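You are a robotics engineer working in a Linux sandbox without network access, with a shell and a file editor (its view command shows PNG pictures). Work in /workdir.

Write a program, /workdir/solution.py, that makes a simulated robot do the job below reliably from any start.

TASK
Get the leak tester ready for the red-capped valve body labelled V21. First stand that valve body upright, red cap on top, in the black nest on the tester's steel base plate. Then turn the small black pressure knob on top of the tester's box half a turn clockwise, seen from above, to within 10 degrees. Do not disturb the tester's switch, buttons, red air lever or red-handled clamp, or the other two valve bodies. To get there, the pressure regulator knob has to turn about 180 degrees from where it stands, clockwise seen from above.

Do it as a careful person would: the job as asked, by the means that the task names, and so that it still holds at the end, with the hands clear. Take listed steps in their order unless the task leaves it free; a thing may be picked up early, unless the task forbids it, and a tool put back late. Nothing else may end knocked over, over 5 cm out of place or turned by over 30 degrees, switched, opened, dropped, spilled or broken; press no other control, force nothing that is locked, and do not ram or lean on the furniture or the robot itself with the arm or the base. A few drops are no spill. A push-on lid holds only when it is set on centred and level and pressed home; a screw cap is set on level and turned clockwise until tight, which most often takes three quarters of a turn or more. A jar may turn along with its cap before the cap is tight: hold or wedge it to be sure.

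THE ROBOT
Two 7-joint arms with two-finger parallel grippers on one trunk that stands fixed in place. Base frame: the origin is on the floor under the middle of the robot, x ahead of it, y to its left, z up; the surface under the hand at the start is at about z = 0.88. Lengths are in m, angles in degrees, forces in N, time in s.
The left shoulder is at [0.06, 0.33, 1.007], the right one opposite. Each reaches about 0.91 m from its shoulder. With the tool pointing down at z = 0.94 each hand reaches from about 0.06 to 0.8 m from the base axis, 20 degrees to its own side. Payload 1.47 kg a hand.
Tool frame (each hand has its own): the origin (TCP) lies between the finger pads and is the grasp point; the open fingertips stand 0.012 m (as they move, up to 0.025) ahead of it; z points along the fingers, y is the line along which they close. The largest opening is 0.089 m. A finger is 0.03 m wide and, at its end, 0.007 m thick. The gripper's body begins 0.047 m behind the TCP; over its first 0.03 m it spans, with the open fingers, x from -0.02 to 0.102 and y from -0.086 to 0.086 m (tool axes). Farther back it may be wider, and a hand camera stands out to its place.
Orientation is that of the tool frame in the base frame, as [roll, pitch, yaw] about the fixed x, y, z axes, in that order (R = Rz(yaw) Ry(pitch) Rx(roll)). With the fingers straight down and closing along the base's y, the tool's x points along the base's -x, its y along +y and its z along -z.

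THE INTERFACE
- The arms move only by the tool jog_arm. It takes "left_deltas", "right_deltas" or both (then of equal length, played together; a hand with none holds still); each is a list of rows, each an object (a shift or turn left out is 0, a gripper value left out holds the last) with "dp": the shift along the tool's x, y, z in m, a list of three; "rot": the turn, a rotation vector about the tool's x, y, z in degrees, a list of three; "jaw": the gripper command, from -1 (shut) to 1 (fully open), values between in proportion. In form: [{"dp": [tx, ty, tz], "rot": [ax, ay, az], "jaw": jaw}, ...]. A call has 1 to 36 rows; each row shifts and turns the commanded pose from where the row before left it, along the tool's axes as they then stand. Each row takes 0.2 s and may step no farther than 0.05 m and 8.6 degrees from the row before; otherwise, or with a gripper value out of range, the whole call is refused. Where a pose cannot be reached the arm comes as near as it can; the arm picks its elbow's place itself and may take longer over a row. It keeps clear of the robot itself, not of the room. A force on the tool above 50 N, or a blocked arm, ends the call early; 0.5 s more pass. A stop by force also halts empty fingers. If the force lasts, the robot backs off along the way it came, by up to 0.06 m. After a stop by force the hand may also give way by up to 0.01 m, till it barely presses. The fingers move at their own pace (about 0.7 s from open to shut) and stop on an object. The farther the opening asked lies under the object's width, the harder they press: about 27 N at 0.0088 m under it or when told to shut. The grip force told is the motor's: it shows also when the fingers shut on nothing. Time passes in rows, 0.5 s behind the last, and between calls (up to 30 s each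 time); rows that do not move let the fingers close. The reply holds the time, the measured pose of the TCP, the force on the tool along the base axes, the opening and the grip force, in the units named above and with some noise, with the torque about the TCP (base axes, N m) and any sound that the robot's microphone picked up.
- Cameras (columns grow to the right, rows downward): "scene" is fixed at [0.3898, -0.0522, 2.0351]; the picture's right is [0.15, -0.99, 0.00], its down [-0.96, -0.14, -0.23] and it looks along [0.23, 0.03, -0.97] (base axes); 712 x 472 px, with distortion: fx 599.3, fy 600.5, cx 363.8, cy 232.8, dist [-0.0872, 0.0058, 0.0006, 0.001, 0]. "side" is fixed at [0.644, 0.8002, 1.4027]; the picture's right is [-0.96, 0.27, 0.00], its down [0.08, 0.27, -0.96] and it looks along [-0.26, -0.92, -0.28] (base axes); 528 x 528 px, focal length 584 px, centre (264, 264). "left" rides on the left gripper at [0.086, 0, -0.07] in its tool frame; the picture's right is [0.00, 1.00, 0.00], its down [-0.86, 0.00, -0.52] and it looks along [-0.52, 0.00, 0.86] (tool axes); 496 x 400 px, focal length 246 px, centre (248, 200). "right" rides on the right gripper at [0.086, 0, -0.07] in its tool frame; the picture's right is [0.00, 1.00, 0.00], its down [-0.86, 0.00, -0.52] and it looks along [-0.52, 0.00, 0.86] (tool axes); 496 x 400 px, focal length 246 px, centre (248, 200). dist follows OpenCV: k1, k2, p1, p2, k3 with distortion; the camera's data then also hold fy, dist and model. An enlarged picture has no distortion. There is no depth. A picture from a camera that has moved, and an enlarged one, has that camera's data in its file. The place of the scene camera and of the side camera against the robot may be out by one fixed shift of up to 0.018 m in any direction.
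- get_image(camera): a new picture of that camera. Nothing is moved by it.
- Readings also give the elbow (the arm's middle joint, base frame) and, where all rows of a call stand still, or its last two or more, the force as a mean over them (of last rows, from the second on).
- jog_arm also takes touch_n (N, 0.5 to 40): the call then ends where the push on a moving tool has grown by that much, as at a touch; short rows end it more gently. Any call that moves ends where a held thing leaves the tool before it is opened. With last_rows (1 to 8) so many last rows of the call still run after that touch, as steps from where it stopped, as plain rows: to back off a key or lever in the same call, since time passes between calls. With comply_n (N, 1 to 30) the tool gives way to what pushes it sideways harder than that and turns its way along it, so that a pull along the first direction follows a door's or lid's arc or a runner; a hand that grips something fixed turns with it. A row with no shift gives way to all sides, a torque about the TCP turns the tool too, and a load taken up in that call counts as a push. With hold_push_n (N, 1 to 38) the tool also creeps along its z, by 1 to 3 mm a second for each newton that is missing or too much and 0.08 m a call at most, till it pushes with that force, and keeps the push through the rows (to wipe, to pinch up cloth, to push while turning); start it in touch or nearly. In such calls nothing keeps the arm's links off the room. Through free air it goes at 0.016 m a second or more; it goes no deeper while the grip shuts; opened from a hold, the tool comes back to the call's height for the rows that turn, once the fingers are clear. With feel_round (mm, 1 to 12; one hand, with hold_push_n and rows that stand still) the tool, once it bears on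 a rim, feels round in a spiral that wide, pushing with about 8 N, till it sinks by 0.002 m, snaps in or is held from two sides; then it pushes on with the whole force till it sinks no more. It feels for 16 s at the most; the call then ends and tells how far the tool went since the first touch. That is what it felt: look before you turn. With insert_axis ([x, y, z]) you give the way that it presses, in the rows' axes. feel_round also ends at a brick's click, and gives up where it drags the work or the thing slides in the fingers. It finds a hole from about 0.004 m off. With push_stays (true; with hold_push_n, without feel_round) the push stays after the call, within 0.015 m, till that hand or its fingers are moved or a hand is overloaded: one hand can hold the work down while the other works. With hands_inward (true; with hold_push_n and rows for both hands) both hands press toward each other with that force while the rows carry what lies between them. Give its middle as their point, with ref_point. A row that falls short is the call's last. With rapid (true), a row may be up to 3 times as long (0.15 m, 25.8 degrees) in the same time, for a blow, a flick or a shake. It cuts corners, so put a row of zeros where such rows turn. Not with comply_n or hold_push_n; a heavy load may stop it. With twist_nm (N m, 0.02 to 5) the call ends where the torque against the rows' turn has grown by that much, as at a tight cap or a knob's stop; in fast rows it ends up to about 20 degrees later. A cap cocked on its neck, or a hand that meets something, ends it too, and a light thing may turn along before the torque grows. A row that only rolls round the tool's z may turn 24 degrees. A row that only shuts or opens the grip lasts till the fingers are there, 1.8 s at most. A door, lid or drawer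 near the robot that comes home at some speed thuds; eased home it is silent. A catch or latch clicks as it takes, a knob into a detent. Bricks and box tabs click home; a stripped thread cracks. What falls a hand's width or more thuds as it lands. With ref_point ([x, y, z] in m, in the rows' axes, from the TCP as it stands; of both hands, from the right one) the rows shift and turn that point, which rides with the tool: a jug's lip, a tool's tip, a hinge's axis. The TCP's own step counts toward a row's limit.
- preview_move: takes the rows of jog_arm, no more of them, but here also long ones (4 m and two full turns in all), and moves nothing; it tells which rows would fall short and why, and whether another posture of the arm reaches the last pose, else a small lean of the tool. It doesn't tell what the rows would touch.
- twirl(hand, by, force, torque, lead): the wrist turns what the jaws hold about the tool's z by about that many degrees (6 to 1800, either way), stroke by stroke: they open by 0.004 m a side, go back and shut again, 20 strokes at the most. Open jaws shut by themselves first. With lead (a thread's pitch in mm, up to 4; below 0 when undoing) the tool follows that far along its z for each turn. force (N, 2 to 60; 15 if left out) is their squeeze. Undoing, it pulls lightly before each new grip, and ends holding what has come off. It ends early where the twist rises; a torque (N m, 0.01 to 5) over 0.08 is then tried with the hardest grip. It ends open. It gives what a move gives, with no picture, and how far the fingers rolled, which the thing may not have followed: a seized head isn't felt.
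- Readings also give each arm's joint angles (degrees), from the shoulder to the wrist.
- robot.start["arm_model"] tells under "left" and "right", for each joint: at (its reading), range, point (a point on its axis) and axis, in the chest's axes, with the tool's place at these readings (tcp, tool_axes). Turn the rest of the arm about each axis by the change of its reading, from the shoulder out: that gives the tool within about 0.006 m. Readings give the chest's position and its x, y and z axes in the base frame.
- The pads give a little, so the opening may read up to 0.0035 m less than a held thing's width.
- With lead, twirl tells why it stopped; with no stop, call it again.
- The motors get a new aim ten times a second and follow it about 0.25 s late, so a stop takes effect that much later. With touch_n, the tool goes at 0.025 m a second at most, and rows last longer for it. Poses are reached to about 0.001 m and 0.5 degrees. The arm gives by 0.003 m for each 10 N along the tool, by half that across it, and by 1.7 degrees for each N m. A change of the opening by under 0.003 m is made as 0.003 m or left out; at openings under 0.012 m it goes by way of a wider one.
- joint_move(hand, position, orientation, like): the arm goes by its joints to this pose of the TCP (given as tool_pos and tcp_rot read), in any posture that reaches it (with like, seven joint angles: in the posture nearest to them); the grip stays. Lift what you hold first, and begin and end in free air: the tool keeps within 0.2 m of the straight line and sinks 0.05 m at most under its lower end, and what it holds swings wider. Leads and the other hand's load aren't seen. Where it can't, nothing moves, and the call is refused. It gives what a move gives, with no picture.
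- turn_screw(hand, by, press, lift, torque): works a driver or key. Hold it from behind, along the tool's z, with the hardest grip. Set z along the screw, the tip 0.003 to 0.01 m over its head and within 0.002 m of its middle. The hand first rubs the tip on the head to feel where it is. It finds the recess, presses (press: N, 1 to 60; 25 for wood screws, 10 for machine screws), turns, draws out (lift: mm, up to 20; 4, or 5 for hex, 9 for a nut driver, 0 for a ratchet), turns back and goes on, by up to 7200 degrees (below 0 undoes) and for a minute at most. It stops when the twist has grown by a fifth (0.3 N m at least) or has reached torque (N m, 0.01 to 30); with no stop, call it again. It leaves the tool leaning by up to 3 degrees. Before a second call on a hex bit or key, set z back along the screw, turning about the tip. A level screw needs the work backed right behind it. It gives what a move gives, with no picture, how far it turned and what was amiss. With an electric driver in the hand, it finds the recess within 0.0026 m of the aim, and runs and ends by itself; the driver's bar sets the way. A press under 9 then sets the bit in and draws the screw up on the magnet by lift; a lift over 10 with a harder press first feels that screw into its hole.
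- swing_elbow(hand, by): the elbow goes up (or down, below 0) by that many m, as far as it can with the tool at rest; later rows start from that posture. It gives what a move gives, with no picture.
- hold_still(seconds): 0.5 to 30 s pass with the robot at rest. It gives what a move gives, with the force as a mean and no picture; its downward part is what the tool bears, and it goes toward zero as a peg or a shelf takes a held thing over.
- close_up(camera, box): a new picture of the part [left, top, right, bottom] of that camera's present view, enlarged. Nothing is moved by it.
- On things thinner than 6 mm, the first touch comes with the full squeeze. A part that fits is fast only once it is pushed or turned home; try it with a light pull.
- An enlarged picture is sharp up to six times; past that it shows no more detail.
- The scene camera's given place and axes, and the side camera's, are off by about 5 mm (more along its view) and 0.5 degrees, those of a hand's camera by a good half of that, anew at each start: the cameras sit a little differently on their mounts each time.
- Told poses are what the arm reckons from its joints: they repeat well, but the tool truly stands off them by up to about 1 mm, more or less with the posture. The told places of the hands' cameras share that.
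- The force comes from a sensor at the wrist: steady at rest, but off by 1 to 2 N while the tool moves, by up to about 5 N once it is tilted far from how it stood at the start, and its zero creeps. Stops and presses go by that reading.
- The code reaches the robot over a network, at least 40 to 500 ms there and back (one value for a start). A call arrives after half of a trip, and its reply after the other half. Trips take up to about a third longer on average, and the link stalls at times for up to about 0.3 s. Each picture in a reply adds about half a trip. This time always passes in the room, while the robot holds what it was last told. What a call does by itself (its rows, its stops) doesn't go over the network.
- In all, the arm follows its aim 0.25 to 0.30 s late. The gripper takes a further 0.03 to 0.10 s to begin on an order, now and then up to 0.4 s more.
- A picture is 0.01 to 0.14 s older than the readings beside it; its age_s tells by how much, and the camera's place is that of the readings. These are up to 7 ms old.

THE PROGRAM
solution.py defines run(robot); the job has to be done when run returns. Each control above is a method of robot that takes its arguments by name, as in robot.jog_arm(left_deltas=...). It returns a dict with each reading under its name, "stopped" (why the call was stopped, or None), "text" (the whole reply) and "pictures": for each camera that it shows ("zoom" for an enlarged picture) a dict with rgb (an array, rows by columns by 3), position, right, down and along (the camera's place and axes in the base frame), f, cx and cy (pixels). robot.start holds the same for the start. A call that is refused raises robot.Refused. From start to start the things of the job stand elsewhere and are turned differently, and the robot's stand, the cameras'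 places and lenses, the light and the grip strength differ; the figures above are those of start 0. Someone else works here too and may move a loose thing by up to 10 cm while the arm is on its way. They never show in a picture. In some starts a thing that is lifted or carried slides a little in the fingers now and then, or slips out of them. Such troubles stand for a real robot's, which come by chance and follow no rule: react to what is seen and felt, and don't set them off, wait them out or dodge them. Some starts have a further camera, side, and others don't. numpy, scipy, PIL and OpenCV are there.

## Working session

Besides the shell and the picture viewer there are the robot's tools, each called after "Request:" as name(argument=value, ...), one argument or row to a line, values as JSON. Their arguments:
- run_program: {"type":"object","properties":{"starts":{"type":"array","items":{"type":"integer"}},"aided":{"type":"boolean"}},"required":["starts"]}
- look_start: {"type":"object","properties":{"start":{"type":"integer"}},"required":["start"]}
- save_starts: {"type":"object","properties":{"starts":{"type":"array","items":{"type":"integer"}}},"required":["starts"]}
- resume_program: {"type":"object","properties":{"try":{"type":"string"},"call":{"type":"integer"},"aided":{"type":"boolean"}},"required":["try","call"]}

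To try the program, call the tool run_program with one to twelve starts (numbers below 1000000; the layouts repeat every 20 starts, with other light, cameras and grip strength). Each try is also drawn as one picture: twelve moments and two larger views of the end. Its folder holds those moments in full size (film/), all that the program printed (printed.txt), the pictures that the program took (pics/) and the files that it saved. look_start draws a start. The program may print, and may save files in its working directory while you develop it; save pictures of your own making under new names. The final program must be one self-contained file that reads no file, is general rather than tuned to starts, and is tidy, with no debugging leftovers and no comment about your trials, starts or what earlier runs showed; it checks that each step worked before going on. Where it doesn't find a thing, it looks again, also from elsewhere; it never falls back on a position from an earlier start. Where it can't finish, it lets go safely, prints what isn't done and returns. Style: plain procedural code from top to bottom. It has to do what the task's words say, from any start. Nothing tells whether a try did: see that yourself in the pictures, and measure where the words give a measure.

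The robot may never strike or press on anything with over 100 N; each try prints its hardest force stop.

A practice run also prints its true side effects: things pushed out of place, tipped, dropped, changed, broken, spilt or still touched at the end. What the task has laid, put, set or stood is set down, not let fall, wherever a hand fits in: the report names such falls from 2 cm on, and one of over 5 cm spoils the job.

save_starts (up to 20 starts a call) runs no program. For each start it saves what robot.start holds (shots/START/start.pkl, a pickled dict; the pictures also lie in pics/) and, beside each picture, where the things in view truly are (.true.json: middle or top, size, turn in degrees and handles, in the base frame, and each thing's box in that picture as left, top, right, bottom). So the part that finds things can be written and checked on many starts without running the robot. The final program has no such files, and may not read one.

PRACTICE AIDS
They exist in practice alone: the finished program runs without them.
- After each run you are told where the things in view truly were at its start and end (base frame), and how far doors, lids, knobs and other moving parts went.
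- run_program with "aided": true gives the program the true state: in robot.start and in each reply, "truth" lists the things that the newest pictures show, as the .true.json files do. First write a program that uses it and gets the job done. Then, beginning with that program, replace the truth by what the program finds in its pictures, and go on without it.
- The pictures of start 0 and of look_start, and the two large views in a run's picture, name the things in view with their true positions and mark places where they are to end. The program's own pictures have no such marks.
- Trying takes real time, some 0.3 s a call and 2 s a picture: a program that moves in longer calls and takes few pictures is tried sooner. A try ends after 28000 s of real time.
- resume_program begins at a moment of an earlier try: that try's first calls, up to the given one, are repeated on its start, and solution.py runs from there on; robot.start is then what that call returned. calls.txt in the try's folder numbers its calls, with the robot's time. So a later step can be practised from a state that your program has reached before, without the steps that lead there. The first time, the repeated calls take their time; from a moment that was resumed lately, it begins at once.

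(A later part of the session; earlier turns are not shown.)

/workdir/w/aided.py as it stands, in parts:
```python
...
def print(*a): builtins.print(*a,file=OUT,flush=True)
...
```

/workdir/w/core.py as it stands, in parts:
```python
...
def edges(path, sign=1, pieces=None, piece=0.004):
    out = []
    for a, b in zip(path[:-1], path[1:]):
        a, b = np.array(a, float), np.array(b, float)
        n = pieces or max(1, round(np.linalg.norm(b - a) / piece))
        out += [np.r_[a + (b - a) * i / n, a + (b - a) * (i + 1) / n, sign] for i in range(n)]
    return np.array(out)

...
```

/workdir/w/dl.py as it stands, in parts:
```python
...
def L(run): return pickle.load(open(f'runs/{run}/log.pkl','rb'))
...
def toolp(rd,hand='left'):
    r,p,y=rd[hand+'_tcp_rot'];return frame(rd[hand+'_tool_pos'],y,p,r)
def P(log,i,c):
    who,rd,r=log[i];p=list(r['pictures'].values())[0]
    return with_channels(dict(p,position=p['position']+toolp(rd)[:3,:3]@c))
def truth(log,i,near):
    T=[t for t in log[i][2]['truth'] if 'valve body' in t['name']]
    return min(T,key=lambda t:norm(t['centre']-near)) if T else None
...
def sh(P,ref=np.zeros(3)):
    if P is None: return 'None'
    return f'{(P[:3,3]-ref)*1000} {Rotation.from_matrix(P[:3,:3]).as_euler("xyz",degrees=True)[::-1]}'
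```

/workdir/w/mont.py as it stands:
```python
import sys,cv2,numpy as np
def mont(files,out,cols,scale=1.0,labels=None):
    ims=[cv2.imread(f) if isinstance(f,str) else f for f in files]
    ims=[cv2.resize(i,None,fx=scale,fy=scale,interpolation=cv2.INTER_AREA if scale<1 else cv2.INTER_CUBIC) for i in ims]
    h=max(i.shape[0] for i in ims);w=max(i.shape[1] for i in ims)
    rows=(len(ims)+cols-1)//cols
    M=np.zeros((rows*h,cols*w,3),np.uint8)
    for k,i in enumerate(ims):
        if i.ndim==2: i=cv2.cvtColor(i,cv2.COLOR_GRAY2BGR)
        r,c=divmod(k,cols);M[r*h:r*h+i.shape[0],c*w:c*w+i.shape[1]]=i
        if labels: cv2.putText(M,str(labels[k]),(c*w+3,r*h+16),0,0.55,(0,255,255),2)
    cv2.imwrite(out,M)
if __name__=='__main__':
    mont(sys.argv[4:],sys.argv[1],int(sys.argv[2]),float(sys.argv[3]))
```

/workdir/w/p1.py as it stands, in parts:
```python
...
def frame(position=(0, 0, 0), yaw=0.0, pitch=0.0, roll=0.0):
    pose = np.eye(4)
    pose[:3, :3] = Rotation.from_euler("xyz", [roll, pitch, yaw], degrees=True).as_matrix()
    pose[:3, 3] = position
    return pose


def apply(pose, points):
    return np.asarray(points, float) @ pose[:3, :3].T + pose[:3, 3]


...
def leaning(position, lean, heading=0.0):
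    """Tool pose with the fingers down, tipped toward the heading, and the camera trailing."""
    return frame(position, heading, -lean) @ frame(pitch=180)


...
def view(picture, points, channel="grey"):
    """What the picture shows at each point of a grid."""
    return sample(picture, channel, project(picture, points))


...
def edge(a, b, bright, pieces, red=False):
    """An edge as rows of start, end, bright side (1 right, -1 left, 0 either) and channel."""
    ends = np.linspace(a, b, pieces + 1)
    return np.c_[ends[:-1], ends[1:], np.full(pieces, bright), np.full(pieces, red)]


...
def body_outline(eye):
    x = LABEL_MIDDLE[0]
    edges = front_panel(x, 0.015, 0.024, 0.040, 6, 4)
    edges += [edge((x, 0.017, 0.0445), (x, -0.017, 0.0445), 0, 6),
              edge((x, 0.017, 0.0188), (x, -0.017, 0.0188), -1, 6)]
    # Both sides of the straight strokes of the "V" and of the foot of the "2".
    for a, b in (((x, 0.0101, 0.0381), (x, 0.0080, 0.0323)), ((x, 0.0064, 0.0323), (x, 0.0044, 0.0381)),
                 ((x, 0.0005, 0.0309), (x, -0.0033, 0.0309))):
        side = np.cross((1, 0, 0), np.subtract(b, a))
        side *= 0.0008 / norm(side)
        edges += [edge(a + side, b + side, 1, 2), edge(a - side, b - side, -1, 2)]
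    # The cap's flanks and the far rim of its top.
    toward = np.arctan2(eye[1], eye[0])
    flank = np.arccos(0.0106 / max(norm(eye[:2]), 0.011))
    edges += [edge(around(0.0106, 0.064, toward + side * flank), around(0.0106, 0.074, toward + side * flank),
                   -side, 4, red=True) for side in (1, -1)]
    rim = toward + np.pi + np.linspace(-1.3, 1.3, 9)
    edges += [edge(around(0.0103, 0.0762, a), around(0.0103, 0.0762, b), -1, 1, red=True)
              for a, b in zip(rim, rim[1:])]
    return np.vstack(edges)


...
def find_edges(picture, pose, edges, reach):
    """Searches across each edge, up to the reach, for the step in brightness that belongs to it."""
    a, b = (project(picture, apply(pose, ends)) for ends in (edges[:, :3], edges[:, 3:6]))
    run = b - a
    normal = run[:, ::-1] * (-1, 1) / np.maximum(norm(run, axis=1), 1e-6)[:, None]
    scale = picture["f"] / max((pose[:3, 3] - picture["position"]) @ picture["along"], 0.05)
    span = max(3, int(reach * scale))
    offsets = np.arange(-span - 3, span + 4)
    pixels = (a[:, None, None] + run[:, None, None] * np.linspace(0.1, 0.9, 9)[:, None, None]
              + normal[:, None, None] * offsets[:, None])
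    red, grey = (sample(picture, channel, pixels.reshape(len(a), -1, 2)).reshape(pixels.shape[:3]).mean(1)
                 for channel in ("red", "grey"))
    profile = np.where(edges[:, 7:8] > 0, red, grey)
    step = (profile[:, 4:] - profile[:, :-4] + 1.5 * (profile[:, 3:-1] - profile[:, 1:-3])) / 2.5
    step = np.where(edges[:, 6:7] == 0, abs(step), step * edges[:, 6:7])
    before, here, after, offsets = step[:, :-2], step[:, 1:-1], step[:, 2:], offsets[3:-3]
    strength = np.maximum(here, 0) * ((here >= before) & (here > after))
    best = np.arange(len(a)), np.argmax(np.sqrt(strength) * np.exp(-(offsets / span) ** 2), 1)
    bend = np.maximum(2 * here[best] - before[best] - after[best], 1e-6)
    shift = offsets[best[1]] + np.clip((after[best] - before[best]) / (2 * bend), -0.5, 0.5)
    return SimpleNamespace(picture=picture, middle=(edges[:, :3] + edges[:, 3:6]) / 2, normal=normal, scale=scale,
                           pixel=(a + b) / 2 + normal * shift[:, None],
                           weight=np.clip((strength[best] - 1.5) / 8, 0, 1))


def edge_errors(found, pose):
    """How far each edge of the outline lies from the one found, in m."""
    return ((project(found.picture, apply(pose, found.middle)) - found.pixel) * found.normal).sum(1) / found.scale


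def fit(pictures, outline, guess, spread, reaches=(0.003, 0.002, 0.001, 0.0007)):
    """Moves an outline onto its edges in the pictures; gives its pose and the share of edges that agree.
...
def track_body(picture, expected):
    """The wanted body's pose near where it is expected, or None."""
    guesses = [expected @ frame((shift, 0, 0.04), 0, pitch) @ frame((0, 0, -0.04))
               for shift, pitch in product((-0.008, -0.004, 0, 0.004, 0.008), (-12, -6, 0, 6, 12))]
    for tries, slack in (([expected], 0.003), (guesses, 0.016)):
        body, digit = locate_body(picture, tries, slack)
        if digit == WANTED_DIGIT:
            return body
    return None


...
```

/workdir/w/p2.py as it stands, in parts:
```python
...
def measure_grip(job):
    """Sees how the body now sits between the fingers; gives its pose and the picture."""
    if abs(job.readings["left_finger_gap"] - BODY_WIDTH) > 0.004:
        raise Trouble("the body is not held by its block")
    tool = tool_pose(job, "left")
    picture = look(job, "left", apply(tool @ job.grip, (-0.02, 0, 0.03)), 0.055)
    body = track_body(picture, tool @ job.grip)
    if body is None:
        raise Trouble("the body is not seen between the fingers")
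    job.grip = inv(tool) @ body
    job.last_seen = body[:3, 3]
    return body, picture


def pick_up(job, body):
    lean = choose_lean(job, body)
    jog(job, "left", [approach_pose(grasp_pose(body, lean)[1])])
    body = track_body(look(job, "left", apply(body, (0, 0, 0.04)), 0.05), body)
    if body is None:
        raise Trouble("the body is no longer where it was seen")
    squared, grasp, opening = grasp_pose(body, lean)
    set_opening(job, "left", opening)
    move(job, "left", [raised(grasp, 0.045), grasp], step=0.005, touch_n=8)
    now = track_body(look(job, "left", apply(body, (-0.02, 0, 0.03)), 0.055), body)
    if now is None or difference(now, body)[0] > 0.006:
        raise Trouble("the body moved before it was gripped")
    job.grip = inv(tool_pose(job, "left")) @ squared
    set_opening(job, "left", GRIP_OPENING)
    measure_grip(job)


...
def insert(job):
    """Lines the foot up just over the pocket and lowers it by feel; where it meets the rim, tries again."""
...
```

View /workdir/w/m.png

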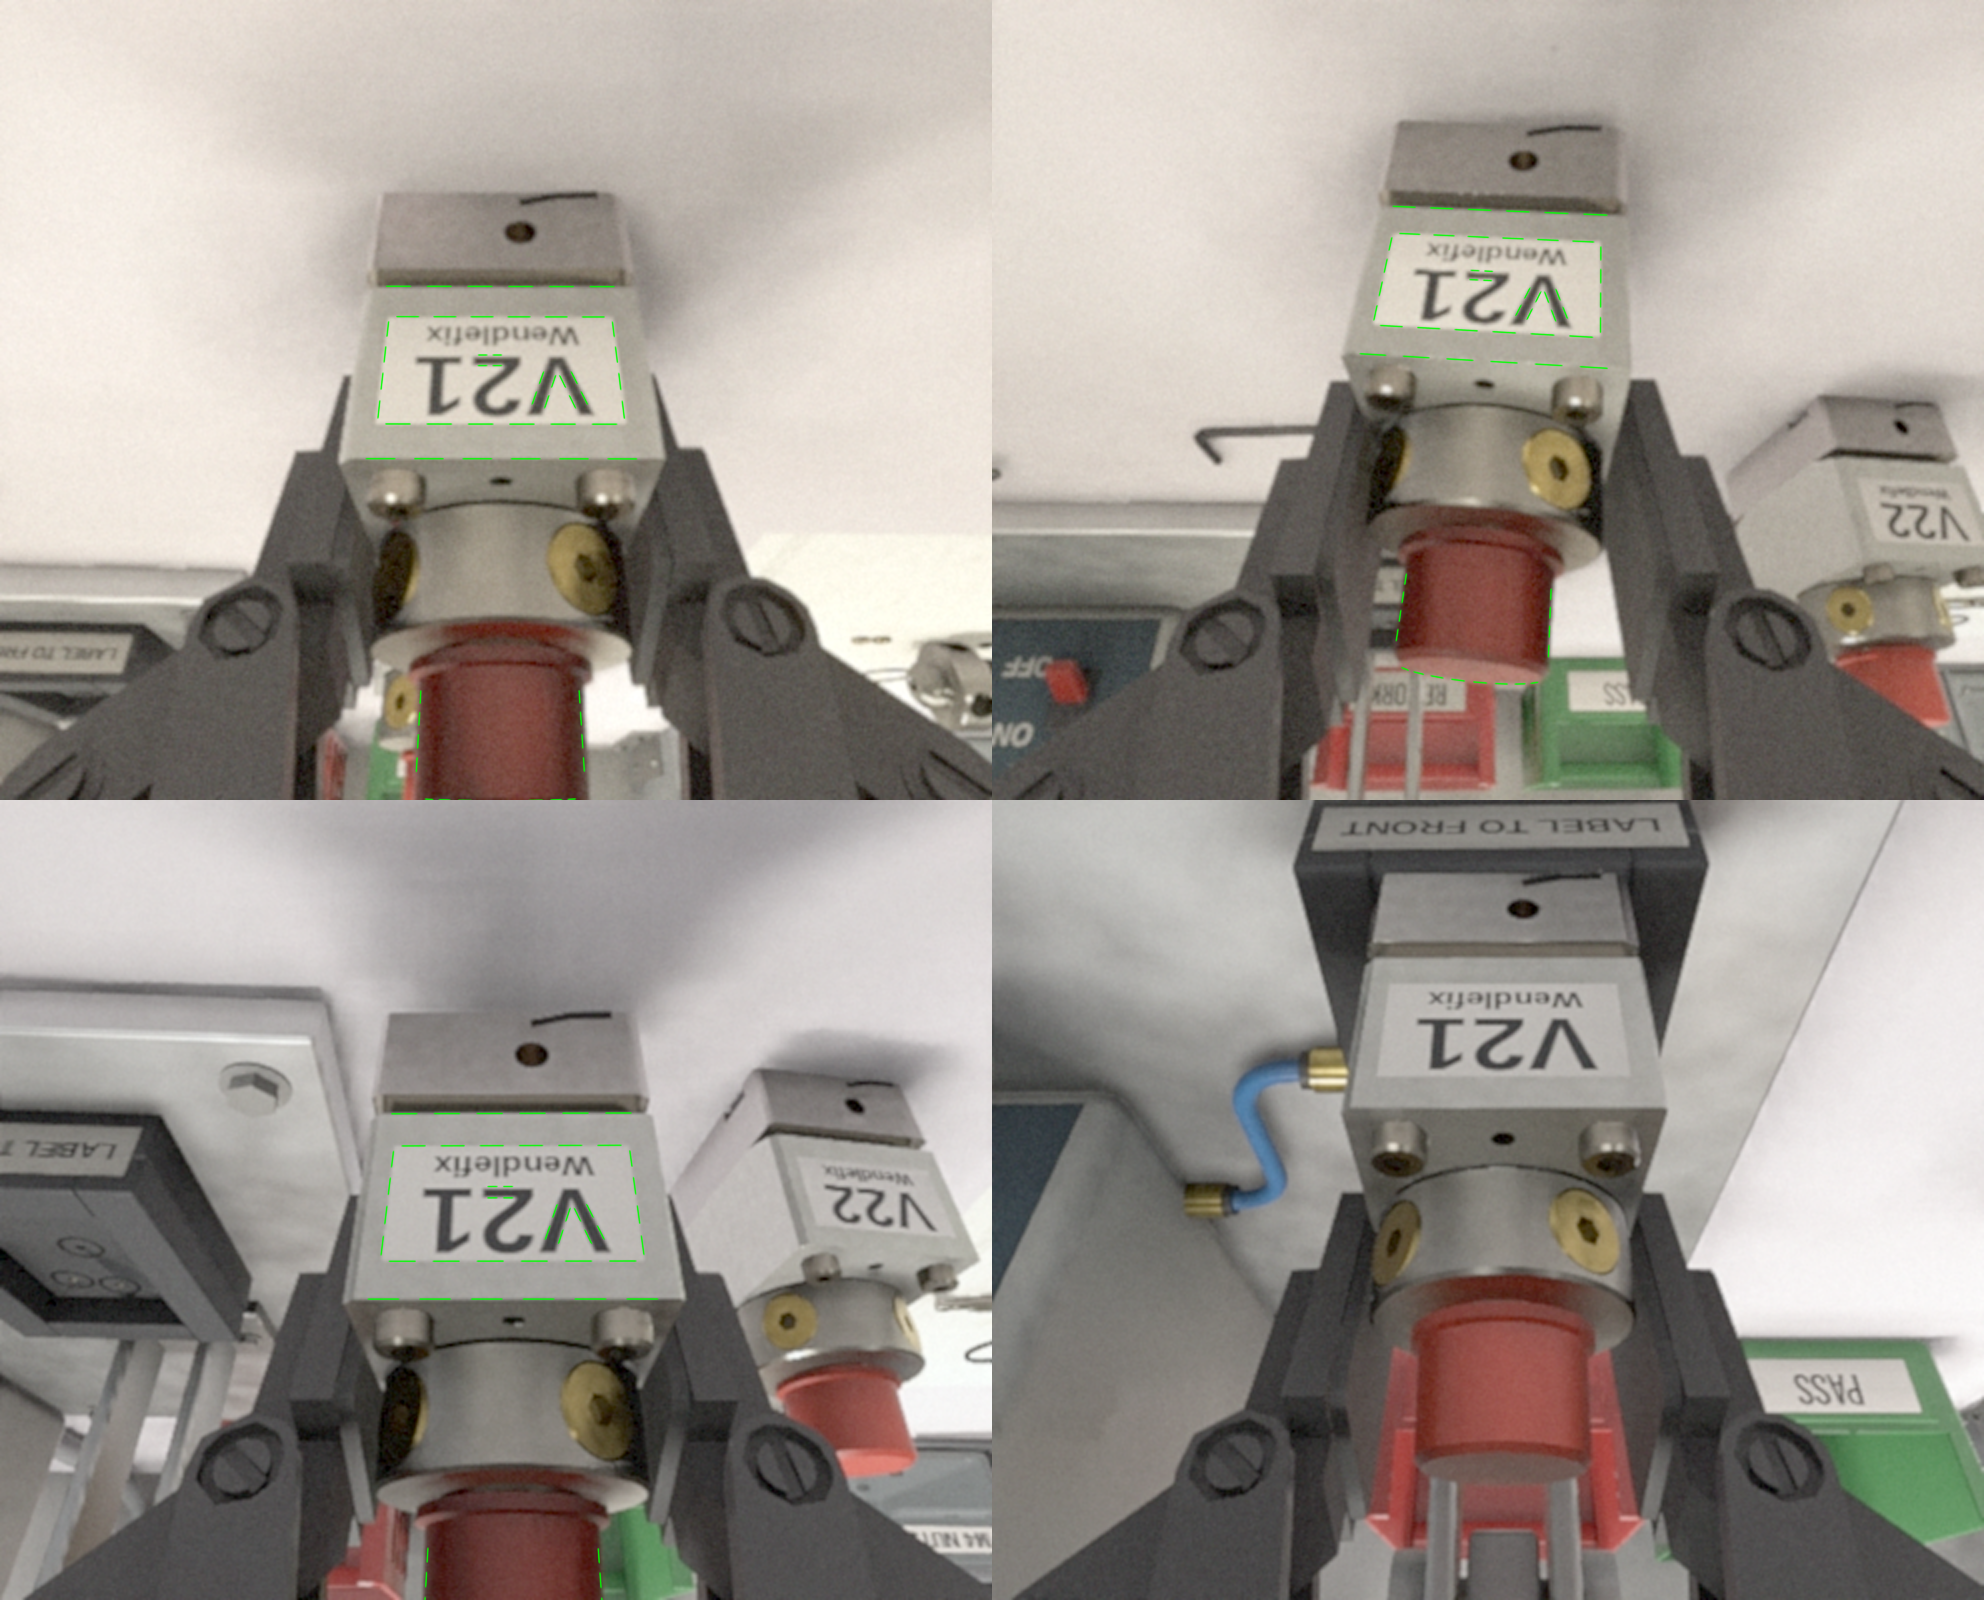

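```bash
cd /workdir; python3 - <<'E'
s=open('w/p1.py').read()
s=s.replace('''    return SimpleNamespace(picture=picture, middle=(edges[:, :3] + edges[:, 3:6]) / 2, normal=normal, scale=scale,
                           pixel=(a + b) / 2 + normal * shift[:, None],
                           weight=np.clip((strength[best] - 1.5) / 8, 0, 1))''','''    pixel = (a + b) / 2 + normal * shift[:, None]
    in_view = ((pixel > 4) & (pixel < np.array(picture["grey"].shape[::-1]) - 5)).all(1)
    return SimpleNamespace(picture=picture, middle=(edges[:, :3] + edges[:, 3:6]) / 2, normal=normal, scale=scale,
                           pixel=pixel, weight=np.clip((strength[best] - 1.5) / 8, 0, 1) * in_view)''')
s=s.replace('''    guesses = [expected @ frame((shift, 0, 0.04), 0, pitch) @ frame((0, 0, -0.04))
               for shift, pitch in product((-0.008, -0.004, 0, 0.004, 0.008), (-12, -6, 0, 6, 12))]
    for tries, slack in (([expected], 0.003), (guesses, 0.016)):''','''    guesses = [expected @ frame((shift, 0, 0.04), 0, pitch) @ frame((0, 0, -0.04))
               for shift, pitch in product(np.arange(-0.028, 0.022, 0.004), range(-24, 25, 6))]
    for tries, slack in (([expected], 0.003), (guesses, 0.028)):''')
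open('w/p1.py','w').write(s)
s=open('w/p2.py').read()
s=s.replace('apply(tool @ job.grip, (-0.02, 0, 0.03)), 0.055)','apply(tool @ job.grip, (-0.02, 0, 0.042)), 0.055)').replace('apply(body, (-0.02, 0, 0.03)), 0.055)','apply(body, (-0.02, 0, 0.042)), 0.055)')
open('w/p2.py','w').write(s)
E
cat > w/t3.py <<'E'
from dl import *
# residuals of candidate edges at upright-prior fits
def cand():
    x=-0.030;o={}
    o['bottom']=edge((x,0.002,0),(x,-0.016,0),0,4)
    o['groove_low']=edge((x,0.016,0.0162),(x,-0.016,0.0162),1,4)
    for s in (1,-1):
        o[f'up{s}']=edge((x,s*.0185,.021),(x,s*.0185,.042),0,4)
        o[f'lo{s}']=edge((x,s*.0185,.002),(x,s*.0185,.014),0,3)
    return o
R={}
for run in sys.argv[1:]:
    l=L(run);c=shift(run)
    for i,(who,rd,r) in enumerate(l):
        if 'zoom' in r['pictures'] and ('pick_up' in who or 'inspect' in who):
            p=P(l,i,c);t=truth(l,i,toolp(rd)[:3,3])
            if t['tilt']>0: continue
            b,q=fit([p],body_outline,frame(np.array(t['centre'])-[0,0,.036],t['yaw']+90),(.003,.003,.003,2,0.01,0.01))
            o=''
            for k,e in cand().items():
                f=find_edges(p,b,e,.002);er=edge_errors(f,b)*1000;o+=f' {k} {np.median(er):5.2f}/{f.weight.mean():.1f}'
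            print(run,i,who[-22:],f'{q:.2f}',o)
E
python3 w/t3.py 006_start0 006_start2
```

```text
006_start0 7 _body>inspect_cap>look 0.97  bottom -0.71/1.0 groove_low -0.16/1.0 up1  0.67/1.0 lo1  0.42/1.0 up-1  0.22/1.0 lo-1  0.27/1.0
006_start0 8 seat_body>pick_up>look 0.92  bottom -0.84/0.0 groove_low -0.85/1.0 up1  0.51/0.9 lo1  0.32/1.0 up-1  0.28/1.0 lo-1  0.45/1.0
006_start0 9 seat_body>pick_up>look 0.77  bottom -0.40/1.0 groove_low -0.71/1.0 up1  0.48/0.9 lo1  0.27/1.0 up-1  0.53/1.0 lo-1  0.59/1.0
006_start0 10 k_up>measure_grip>look 0.75  bottom -0.41/1.0 groove_low -0.73/1.0 up1  0.29/0.8 lo1  0.32/1.0 up-1  0.14/1.0 lo-1  0.52/1.0
006_start0 20 _body>inspect_cap>look 0.97  bottom -0.73/1.0 groove_low -0.38/1.0 up1  0.66/1.0 lo1 -1.01/1.0 up-1  0.12/1.0 lo-1  0.36/1.0
006_start0 21 seat_body>pick_up>look 0.95  bottom -0.63/0.0 groove_low -0.84/1.0 up1  0.52/0.9 lo1  0.36/1.0 up-1  0.03/1.0 lo-1  0.33/1.0
006_start0 22 seat_body>pick_up>look 0.77  bottom -0.35/1.0 groove_low -0.67/1.0 up1  0.28/0.8 lo1 -1.43/1.0 up-1  0.42/1.0 lo-1  0.57/1.0
006_start0 23 k_up>measure_grip>look 0.80  bottom -0.35/1.0 groove_low -0.80/1.0 up1  0.45/0.8 lo1  0.33/1.0 up-1  0.09/1.0 lo-1  0.56/1.0
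006_start2 7 _body>inspect_cap>look 0.95  bottom -0.69/1.0 groove_low -0.72/1.0 up1  0.68/1.0 lo1  0.69/1.0 up-1  0.23/1.0 lo-1  0.49/1.0
006_start2 8 seat_body>pick_up>look 0.92  bottom -0.83/0.8 groove_low -0.77/1.0 up1  0.60/1.0 lo1  0.58/1.0 up-1  0.12/1.0 lo-1  0.62/1.0
006_start2 9 seat_body>pick_up>look 0.75  bottom -0.41/1.0 groove_low -0.63/1.0 up1  0.25/1.0 lo1 -1.03/1.0 up-1  0.28/1.0 lo-1  0.64/1.0
006_start2 10 k_up>measure_grip>look 0.77  bottom -0.37/1.0 groove_low -0.71/1.0 up1  0.48/1.0 lo1 -0.85/1.0 up-1  0.08/1.0 lo-1  0.73/1.0
006_start2 16 _body>inspect_cap>look 0.97  bottom -0.66/1.0 groove_low -0.74/1.0 up1 -0.20/1.0 lo1 -1.19/1.0 up-1 -0.50/1.0 lo-1  0.61/1.0
```

```bash
cd /workdir; python3 - <<'E'
import sys;sys.path.insert(0,'w')
from dl import *
ims=[]
for run,i in (('006_start0',7),('006_start2',9),('006_start2',23)):
    l=L(run);c=shift(run);p=P(l,i,c);t=truth(l,i,toolp(l[i][1])[:3,3])
    b,q=fit([p],body_outline,frame(np.array(t['centre'])-[0,0,.036],t['yaw']+90),(.003,.003,.003,2,0.01,0.01))
    z,y=np.mgrid[50:-5:-1/12,25:-25:-1/12]
    pts=np.stack([np.full_like(z,-30),y,z],-1)/1000
    im=view(p,apply(b,pts));im=cv2.cvtColor((255*(im/255)**.7).astype(np.uint8),cv2.COLOR_GRAY2BGR)
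    for zz in range(-4,50,2):
        r=int((50-zz)*12);cv2.line(im,(290,r),(310,r),(0,0,255),1);cv2.putText(im,str(zz),(312,r+4),0,.4,(0,0,255))
    for yy in (-20,-19,-18,-17,17,18,19,20):
        cc=int((25-yy)*12)
        for zz in (8,30): r=int((50-zz)*12);cv2.line(im,(cc,r-10),(cc,r+10),(0,0,255),1)
    ims.append(im)
mont(ims,'w/m.png',3,1)
E
```

```text
(no output)
```

View /workdir/w/m.png

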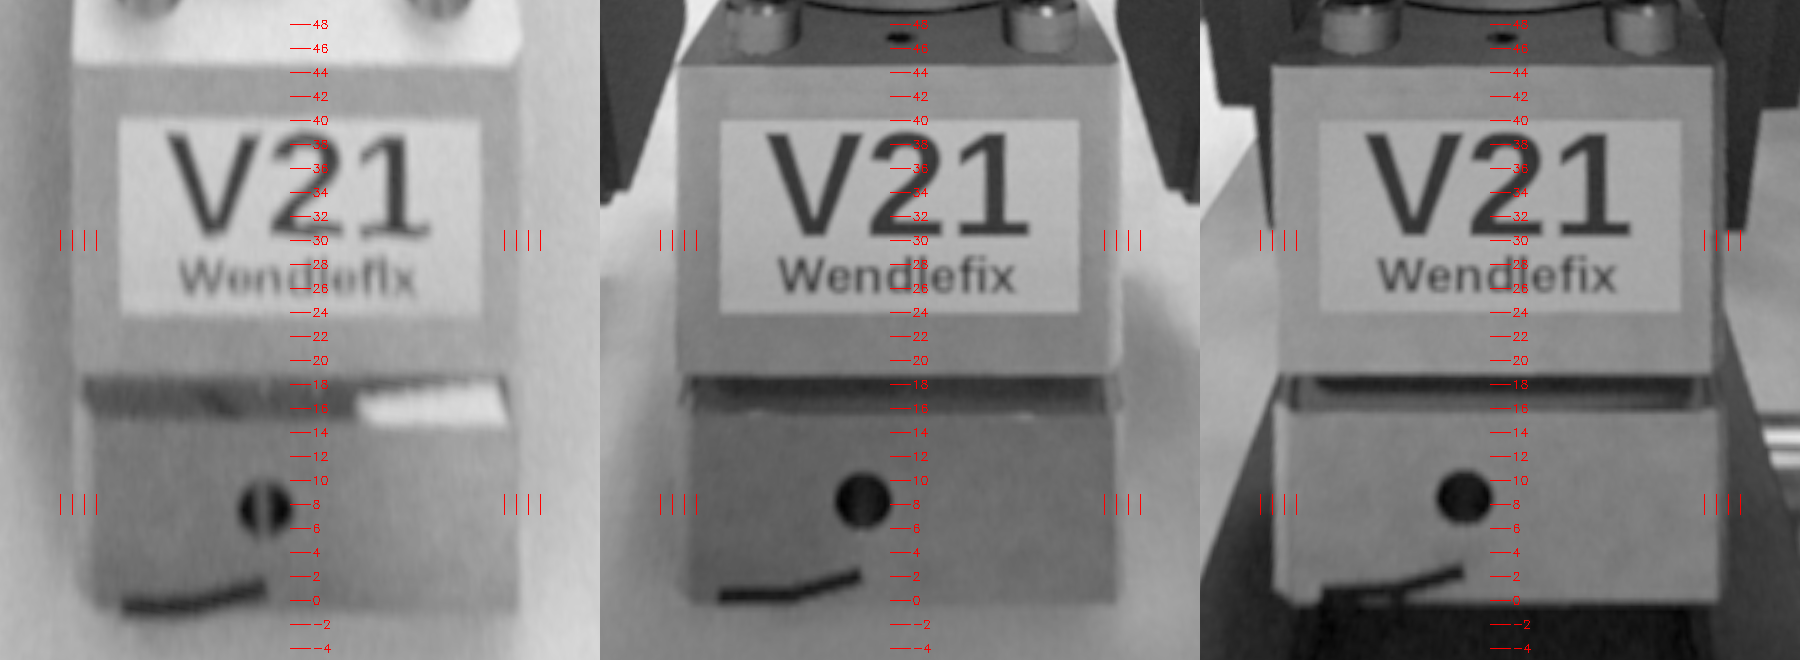

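```bash
cd /workdir; python3 - <<'E'
s=open('w/p1.py').read()
s=s.replace('''              edge((x, 0.017, 0.0188), (x, -0.017, 0.0188), -1, 6)]
''','''              edge((x, 0.017, 0.0188), (x, -0.017, 0.0188), -1, 6),
              edge((-0.031, 0.002, 0.0007), (-0.031, -0.016, 0.0007), 0, 4)]
    # The hole in the lower block.
    hole = [(-0.031, 0.0031 + 0.0022 * np.cos(a), 0.0094 + 0.0022 * np.sin(a)) for a in np.linspace(0, 2 * np.pi, 9)]
    edges += [edge(a, b, 1, 1) for a, b in zip(hole, hole[1:])]
''')
open('w/p1.py','w').write(s)
E
cat > w/t4.py <<'E'
from dl import *
for run in sys.argv[1:]:
    l=L(run);c=shift(run)
    for i,(who,rd,r) in enumerate(l):
        if 'zoom' in r['pictures'] and ('pick_up' in who or 'grip' in who or 'in_nest' in who):
            p=P(l,i,c);T=toolp(rd);t=truth(l,i,T[:3,3])
            e=T@inv(leaning((0,0,.043),20)) if 'grip' in who else frame(np.array(t['centre'])-[0,0,.036],t['yaw']+90)
            b=track_body(p,e)
            if b is None: print(run,i,who[-22:],None);continue
            b2,q=fit([p],body_outline,b,(.005,.005,.005,6,6,6),(.001,.0007))
            print(run,i,who[-22:],f'{q:.2f}',(apply(b,[0,0,.0355])-t['centre'])*1000,sh(b).split('] ')[1],t['tilt'])
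E
python3 w/t4.py 006_start0 006_start2; python3 - <<'E'
import sys;sys.path.insert(0,'/workdir/w')
import os;os.chdir('/workdir')
from dl import *
l=L('006_start2');c=shift('006_start2');p=P(l,10,c);b=track_body(p,toolp(l[10][1])@inv(leaning((0,0,.043),20)))
e=body_outline(apply(inv(b),p['position']));f=find_edges(p,b,e,.001);print(np.c_[edge_errors(f,b)*1000,f.weight][32:44].T)
E
```

```text
006_start0 8 seat_body>pick_up>look 0.78 [ 1.4 -0.2 -0.1] [ 4.3  0.1 -0.1] 0
006_start0 9 seat_body>pick_up>look 0.69 [ 1.6 -0.2 -0.4] [ 4.2  0.5 -0.1] 0
006_start0 10 k_up>measure_grip>look 0.71 [ 1.5  0.4 -0.6] [ 4.   0.5 -0.2] 0
006_start0 11 arry>measure_grip>look 0.69 [ 0.7 -0.7  0.2] [ 4.1 -1.3  0. ] 2
006_start0 12 arry>measure_grip>look 0.68 [ 3.9 -1.2 -2.1] [2.2 2.6 2.9] 6
006_start0 13 arry>measure_grip>look 0.68 [0.6 0.1 0.2] [ 1.4  0.3 -0.3] 0
006_start0 14 arry>measure_grip>look 0.74 [ 0.9  0.4 -0.1] [-0.5 -0.  -0.1] 1
006_start0 15 arry>measure_grip>look 0.75 [ 1.3  0.4 -0.2] [-0.5  0.5 -0.7] 1
006_start0 16 arry>measure_grip>look 0.72 [1.4 0.7 0.5] [-0.4  0.2 -0.7] 1
006_start0 17 arry>measure_grip>look 0.68 [ 1.7 -0.1  0.2] [-1.   0.1 -1.2] 1
006_start0 21 seat_body>pick_up>look 0.79 [ 1.  -0.1 -0.6] [-0.2  0.4 -0. ] 0
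006_start0 22 seat_body>pick_up>look 0.74 [ 1.1  0.1 -0.4] [-0.2  0.5  0. ] 0
006_start0 23 k_up>measure_grip>look 0.75 [ 0.8  0.5 -0.4] [0.4 0.4 0.1] 0
006_start0 24 arry>measure_grip>look 0.74 [ 0.9  0.  -0.1] [ 0.3 -2.   0.7] 3
006_start0 25 arry>measure_grip>look 0.69 [ 1.9  0.4 -0.4] [ 0.5 -2.   0.4] 3
006_start0 26 arry>measure_grip>look 0.72 [ 2.2  0.4 -0.1] [ 0.1 -2.8  0. ] 4
006_start0 27 sert>measure_grip>look 0.71 [ 1.8  0.6 -0.3] [ 1.1 -2.8 -0. ] 4
006_start0 28 sert>measure_grip>look 0.68 [ 1.9  0.7 -0.1] [ 0.9 -2.6  0.1] 3
006_start0 29 sert>measure_grip>look 0.72 [ 1.8  0.6 -0.5] [ 0.9 -2.8  0.2] 4
006_start0 30 sert>measure_grip>look 0.64 [ 1.7  0.7 -0.3] [ 1.3 -2.4  0.2] 4
006_start0 31 y>body_is_in_nest>look 0.72 [ 1.1  0.5 -0.5] [0.2 0.5 0.2] 0
006_start0 39 n>body_is_in_nest>look 0.74 [ 1.1  0.2 -0.3] [0.2 0.6 0.2] 0
006_start2 8 seat_body>pick_up>look 0.81 [ 1.4  0.3 -1.4] [4.3 0.3 0.3] 0
006_start2 9 seat_body>pick_up>look 0.69 [ 1.6  0.4 -1.4] [4.4 0.6 0.2] 0
006_start2 10 k_up>measure_grip>look 0.69 [ 1.5  0.7 -1.4] [4.7 0.5 0.2] 0
006_start2 11 arry>measure_grip>look 0.67 [ 0.9  0.3 -0.6] [ 4.7 -0.1  0.4] 1
006_start2 12 arry>measure_grip>look 0.68 [ 1.1  0.4 -0.9] [ 3.3 -0.2 -0.1] 1
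006_start2 13 arry>measure_grip>look 0.75 [ 2.   0.3 -0.4] [-0.2  0.6  0.3] 0
006_start2 19 seat_body>pick_up>look 0.83 [ 1.2  0.8 -0.9] [ 0.6 10.   0.5] 10
006_start2 20 seat_body>pick_up>look 0.62 [ 1.8 -0.4 -1.7] [-1.2 11.2 -0.7] 10
006_start2 21 k_up>measure_grip>look 0.67 [ 1.7  0.8 -1.3] [ 0.6 10.3  0.3] 10
006_start2 22 arry>measure_grip>look 0.67 [ 2.1  0.1 -1.9] [ 0.4  0.4 -0.2] 1
006_start2 23 arry>measure_grip>look 0.68 [ 2.   0.1 -1.6] [ 0.6 -0.4  0.1] 1
006_start2 24 sert>measure_grip>look 0.64 [ 1.1 -0.2 -1.1] [-0.3  0.3 -0.2] 0
006_start2 25 sert>measure_grip>look 0.61 [ 1.4  0.  -1.5] [0.7 0.  0.1] 1
006_start2 26 y>body_is_in_nest>look 0.75 [ 1.6  0.3 -1.2] [0.9 0.3 0.4] 0
006_start2 34 n>body_is_in_nest>look 0.75 [ 1.6  0.3 -1.3] [0.9 0.3 0.4] 0
[[ 0.   0.   0.   0.   1.3  1.3 -1.1 -1.1  1.3  1.3 -1.2  1.3]
 [ 1.   1.   1.   1.   0.   0.   0.1  0.5  0.   0.   0.1  0. ]]
```

```bash
cd /workdir; sed -i 's/edges += \[edge(a, b, 1, 1) for a, b in zip(hole, hole\[1:\])\]/edges += [edge(a, b, -1, 1) for a, b in zip(hole, hole[1:])]/' w/p1.py; python3 w/t4.py 006_start0 006_start2 | cut -c5-; python3 - <<'E'
import sys;sys.path.insert(0,'/workdir/w')
from dl import *
np.set_printoptions(precision=2)
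for run,i in (('006_start2',8),('006_start2',10),('006_start2',23),('006_start0',14)):
    l=L(run);c=shift(run);p=P(l,i,c);t=truth(l,i,toolp(l[i][1])[:3,3]);b=track_body(p,frame(np.array(t['centre'])-[0,0,.036],t['yaw']+90))
    e=body_outline(apply(inv(b),p['position']));f=find_edges(p,b,e,.001);print(np.c_[edge_errors(f,b)*1000,f.weight][32:44].T,(edge_errors(f,b)*1000)[-16:])
E
```

```text
start0 8 seat_body>pick_up>look 0.86 [ 1.4 -0.3 -0.1] [ 4.2  0.2 -0.2] 0
start0 9 seat_body>pick_up>look 0.81 [ 1.6 -0.2 -0.5] [ 4.1  0.5 -0.2] 0
start0 10 k_up>measure_grip>look 0.81 [ 1.5  0.3 -0.6] [ 3.9  0.6 -0.3] 0
start0 11 arry>measure_grip>look 0.79 [ 0.7 -0.8  0.1] [ 4.  -1.2 -0.1] 2
start0 12 arry>measure_grip>look 0.74 [ 3.7 -0.2 -1.9] [4.2 2.6 4.7] 6
start0 13 arry>measure_grip>look 0.78 [0.6 0.  0.2] [ 1.3  0.4 -0.3] 0
start0 14 arry>measure_grip>look 0.85 [ 0.9  0.4 -0.1] [-0.5  0.  -0.1] 1
start0 15 arry>measure_grip>look 0.86 [ 1.3  0.3 -0.2] [-0.6  0.6 -0.8] 1
start0 16 arry>measure_grip>look 0.83 [1.3 0.7 0.6] [-0.4  0.2 -0.8] 1
start0 17 arry>measure_grip>look 0.81 [ 1.6 -0.   0.2] [-0.8  0.2 -1. ] 1
start0 21 seat_body>pick_up>look 0.88 [ 1.  -0.2 -0.6] [-0.3  0.4 -0.1] 0
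start0 22 seat_body>pick_up>look 0.82 [ 1.1  0.  -0.5] [-0.3  0.5 -0.1] 0
start0 23 k_up>measure_grip>look 0.85 [ 0.8  0.4 -0.5] [ 0.2  0.5 -0.1] 0
start0 24 arry>measure_grip>look 0.83 [ 0.9 -0.  -0.2] [ 0.1 -1.9  0.6] 3
start0 25 arry>measure_grip>look 0.78 [ 1.9  0.3 -0.4] [ 0.3 -2.   0.3] 3
start0 26 arry>measure_grip>look 0.83 [ 2.2  0.4 -0. ] [ 0.  -2.8 -0.1] 4
start0 27 sert>measure_grip>look 0.81 [ 1.8  0.6 -0.3] [ 1.1 -2.8 -0.1] 4
start0 28 sert>measure_grip>look 0.76 [ 2.   0.7 -0.2] [ 0.9 -2.5  0. ] 3
start0 29 sert>measure_grip>look 0.79 [ 1.8  0.6 -0.5] [ 0.9 -2.8  0.1] 4
start0 30 sert>measure_grip>look 0.65 [ 1.6  0.7 -0.1] [ 1.4 -2.7  0.1] 4
start0 31 y>body_is_in_nest>look 0.76 [ 1.1  0.5 -0.5] [0.4 0.6 0.3] 0
start0 39 n>body_is_in_nest>look 0.78 [ 1.1  0.2 -0.3] [0.3 0.6 0.3] 0
start2 8 seat_body>pick_up>look 0.88 [ 1.4  0.3 -1.4] [4.2 0.3 0.2] 0
start2 9 seat_body>pick_up>look 0.76 [ 1.6  0.4 -1.4] [4.5 0.6 0.2] 0
start2 10 k_up>measure_grip>look 0.76 [ 1.5  0.7 -1.4] [4.7 0.5 0.2] 0
start2 11 arry>measure_grip>look 0.74 [ 0.9  0.4 -0.6] [ 4.8 -0.1  0.4] 1
start2 12 arry>measure_grip>look 0.75 [ 1.1  0.5 -0.9] [ 3.3 -0.1 -0.1] 1
start2 13 arry>measure_grip>look 0.83 [ 2.   0.3 -0.4] [-0.3  0.6  0.2] 0
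start2 19 seat_body>pick_up>look 0.92 [ 1.2  0.7 -0.9] [ 0.5 10.   0.3] 10
start2 20 seat_body>pick_up>look 0.71 [ 1.7  0.4 -1.1] [ 0.6 10.5  0.2] 10
start2 21 k_up>measure_grip>look 0.75 [ 1.6  0.9 -1.2] [ 0.7 10.3  0.2] 10
start2 22 arry>measure_grip>look 0.75 [ 2.   0.  -1.9] [ 0.4  0.4 -0.2] 1
start2 23 arry>measure_grip>look 0.76 [ 2.   0.1 -1.6] [ 0.5 -0.3  0. ] 1
start2 24 sert>measure_grip>look 0.71 [ 1.1 -0.2 -1.1] [-0.3  0.3 -0.1] 0
start2 25 sert>measure_grip>look 0.67 [ 1.4 -0.1 -1.3] [ 0.5 -0.2  0.1] 1
start2 26 y>body_is_in_nest>look 0.78 [ 1.6  0.3 -1.2] [0.9 0.3 0.3] 0
start2 34 n>body_is_in_nest>look 0.75 [ 1.6  0.3 -1.3] [0.8 0.4 0.3] 0
[[-0.05 -0.08 -0.21 -0.22  0.19  0.18  0.3   0.46  0.41  0.21  0.1   0.13]
 [ 0.71  0.8   0.9   0.89  1.    1.    1.    1.    1.    1.    1.    1.  ]] [-0.01 -0.2  -0.06  0.13  0.03  0.16  0.06 -0.43  0.39  0.1  -0.34 -0.48 -0.37 -0.03  0.24  0.33]
[[0.03 0.05 0.05 0.04 0.09 0.08 0.21 0.44 0.59 0.41 0.32 0.2 ]
 [1.   1.   1.   1.   1.   1.   1.   1.   1.   1.   1.   1.  ]] [-0.14  0.41  1.27  1.09 -0.32  0.01 -0.2   1.09  1.09  1.09  1.09  1.09  1.09  1.09  1.09  1.09]
[[ 0.01 -0.01  0.01 -0.01  0.1   0.13  0.25  0.46  0.53  0.28  0.15  0.13]
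 [ 1.    1.    1.    1.    1.    1.    1.    1.    1.    1.    1.    1.  ]] [ 0.76 -0.04 -0.12  1.09  0.11 -0.17 -0.03  1.09  1.09  1.09  1.09  1.09  1.09  1.09  1.09  1.09]
[[-0.08 -0.07 -0.01 -0.1   0.06  0.06  0.14  0.37  0.31  0.16  0.15  0.14]
 [ 1.    1.    1.    1.    1.    1.    1.    1.    1.    1.    1.    1.  ]] [ 0.74  0.85 -1.2  -1.25  0.08  0.14 -0.14 -0.22 -0.   -0.36 -0.31 -0.82 -0.7  -0.5  -0.41 -0.58]
```

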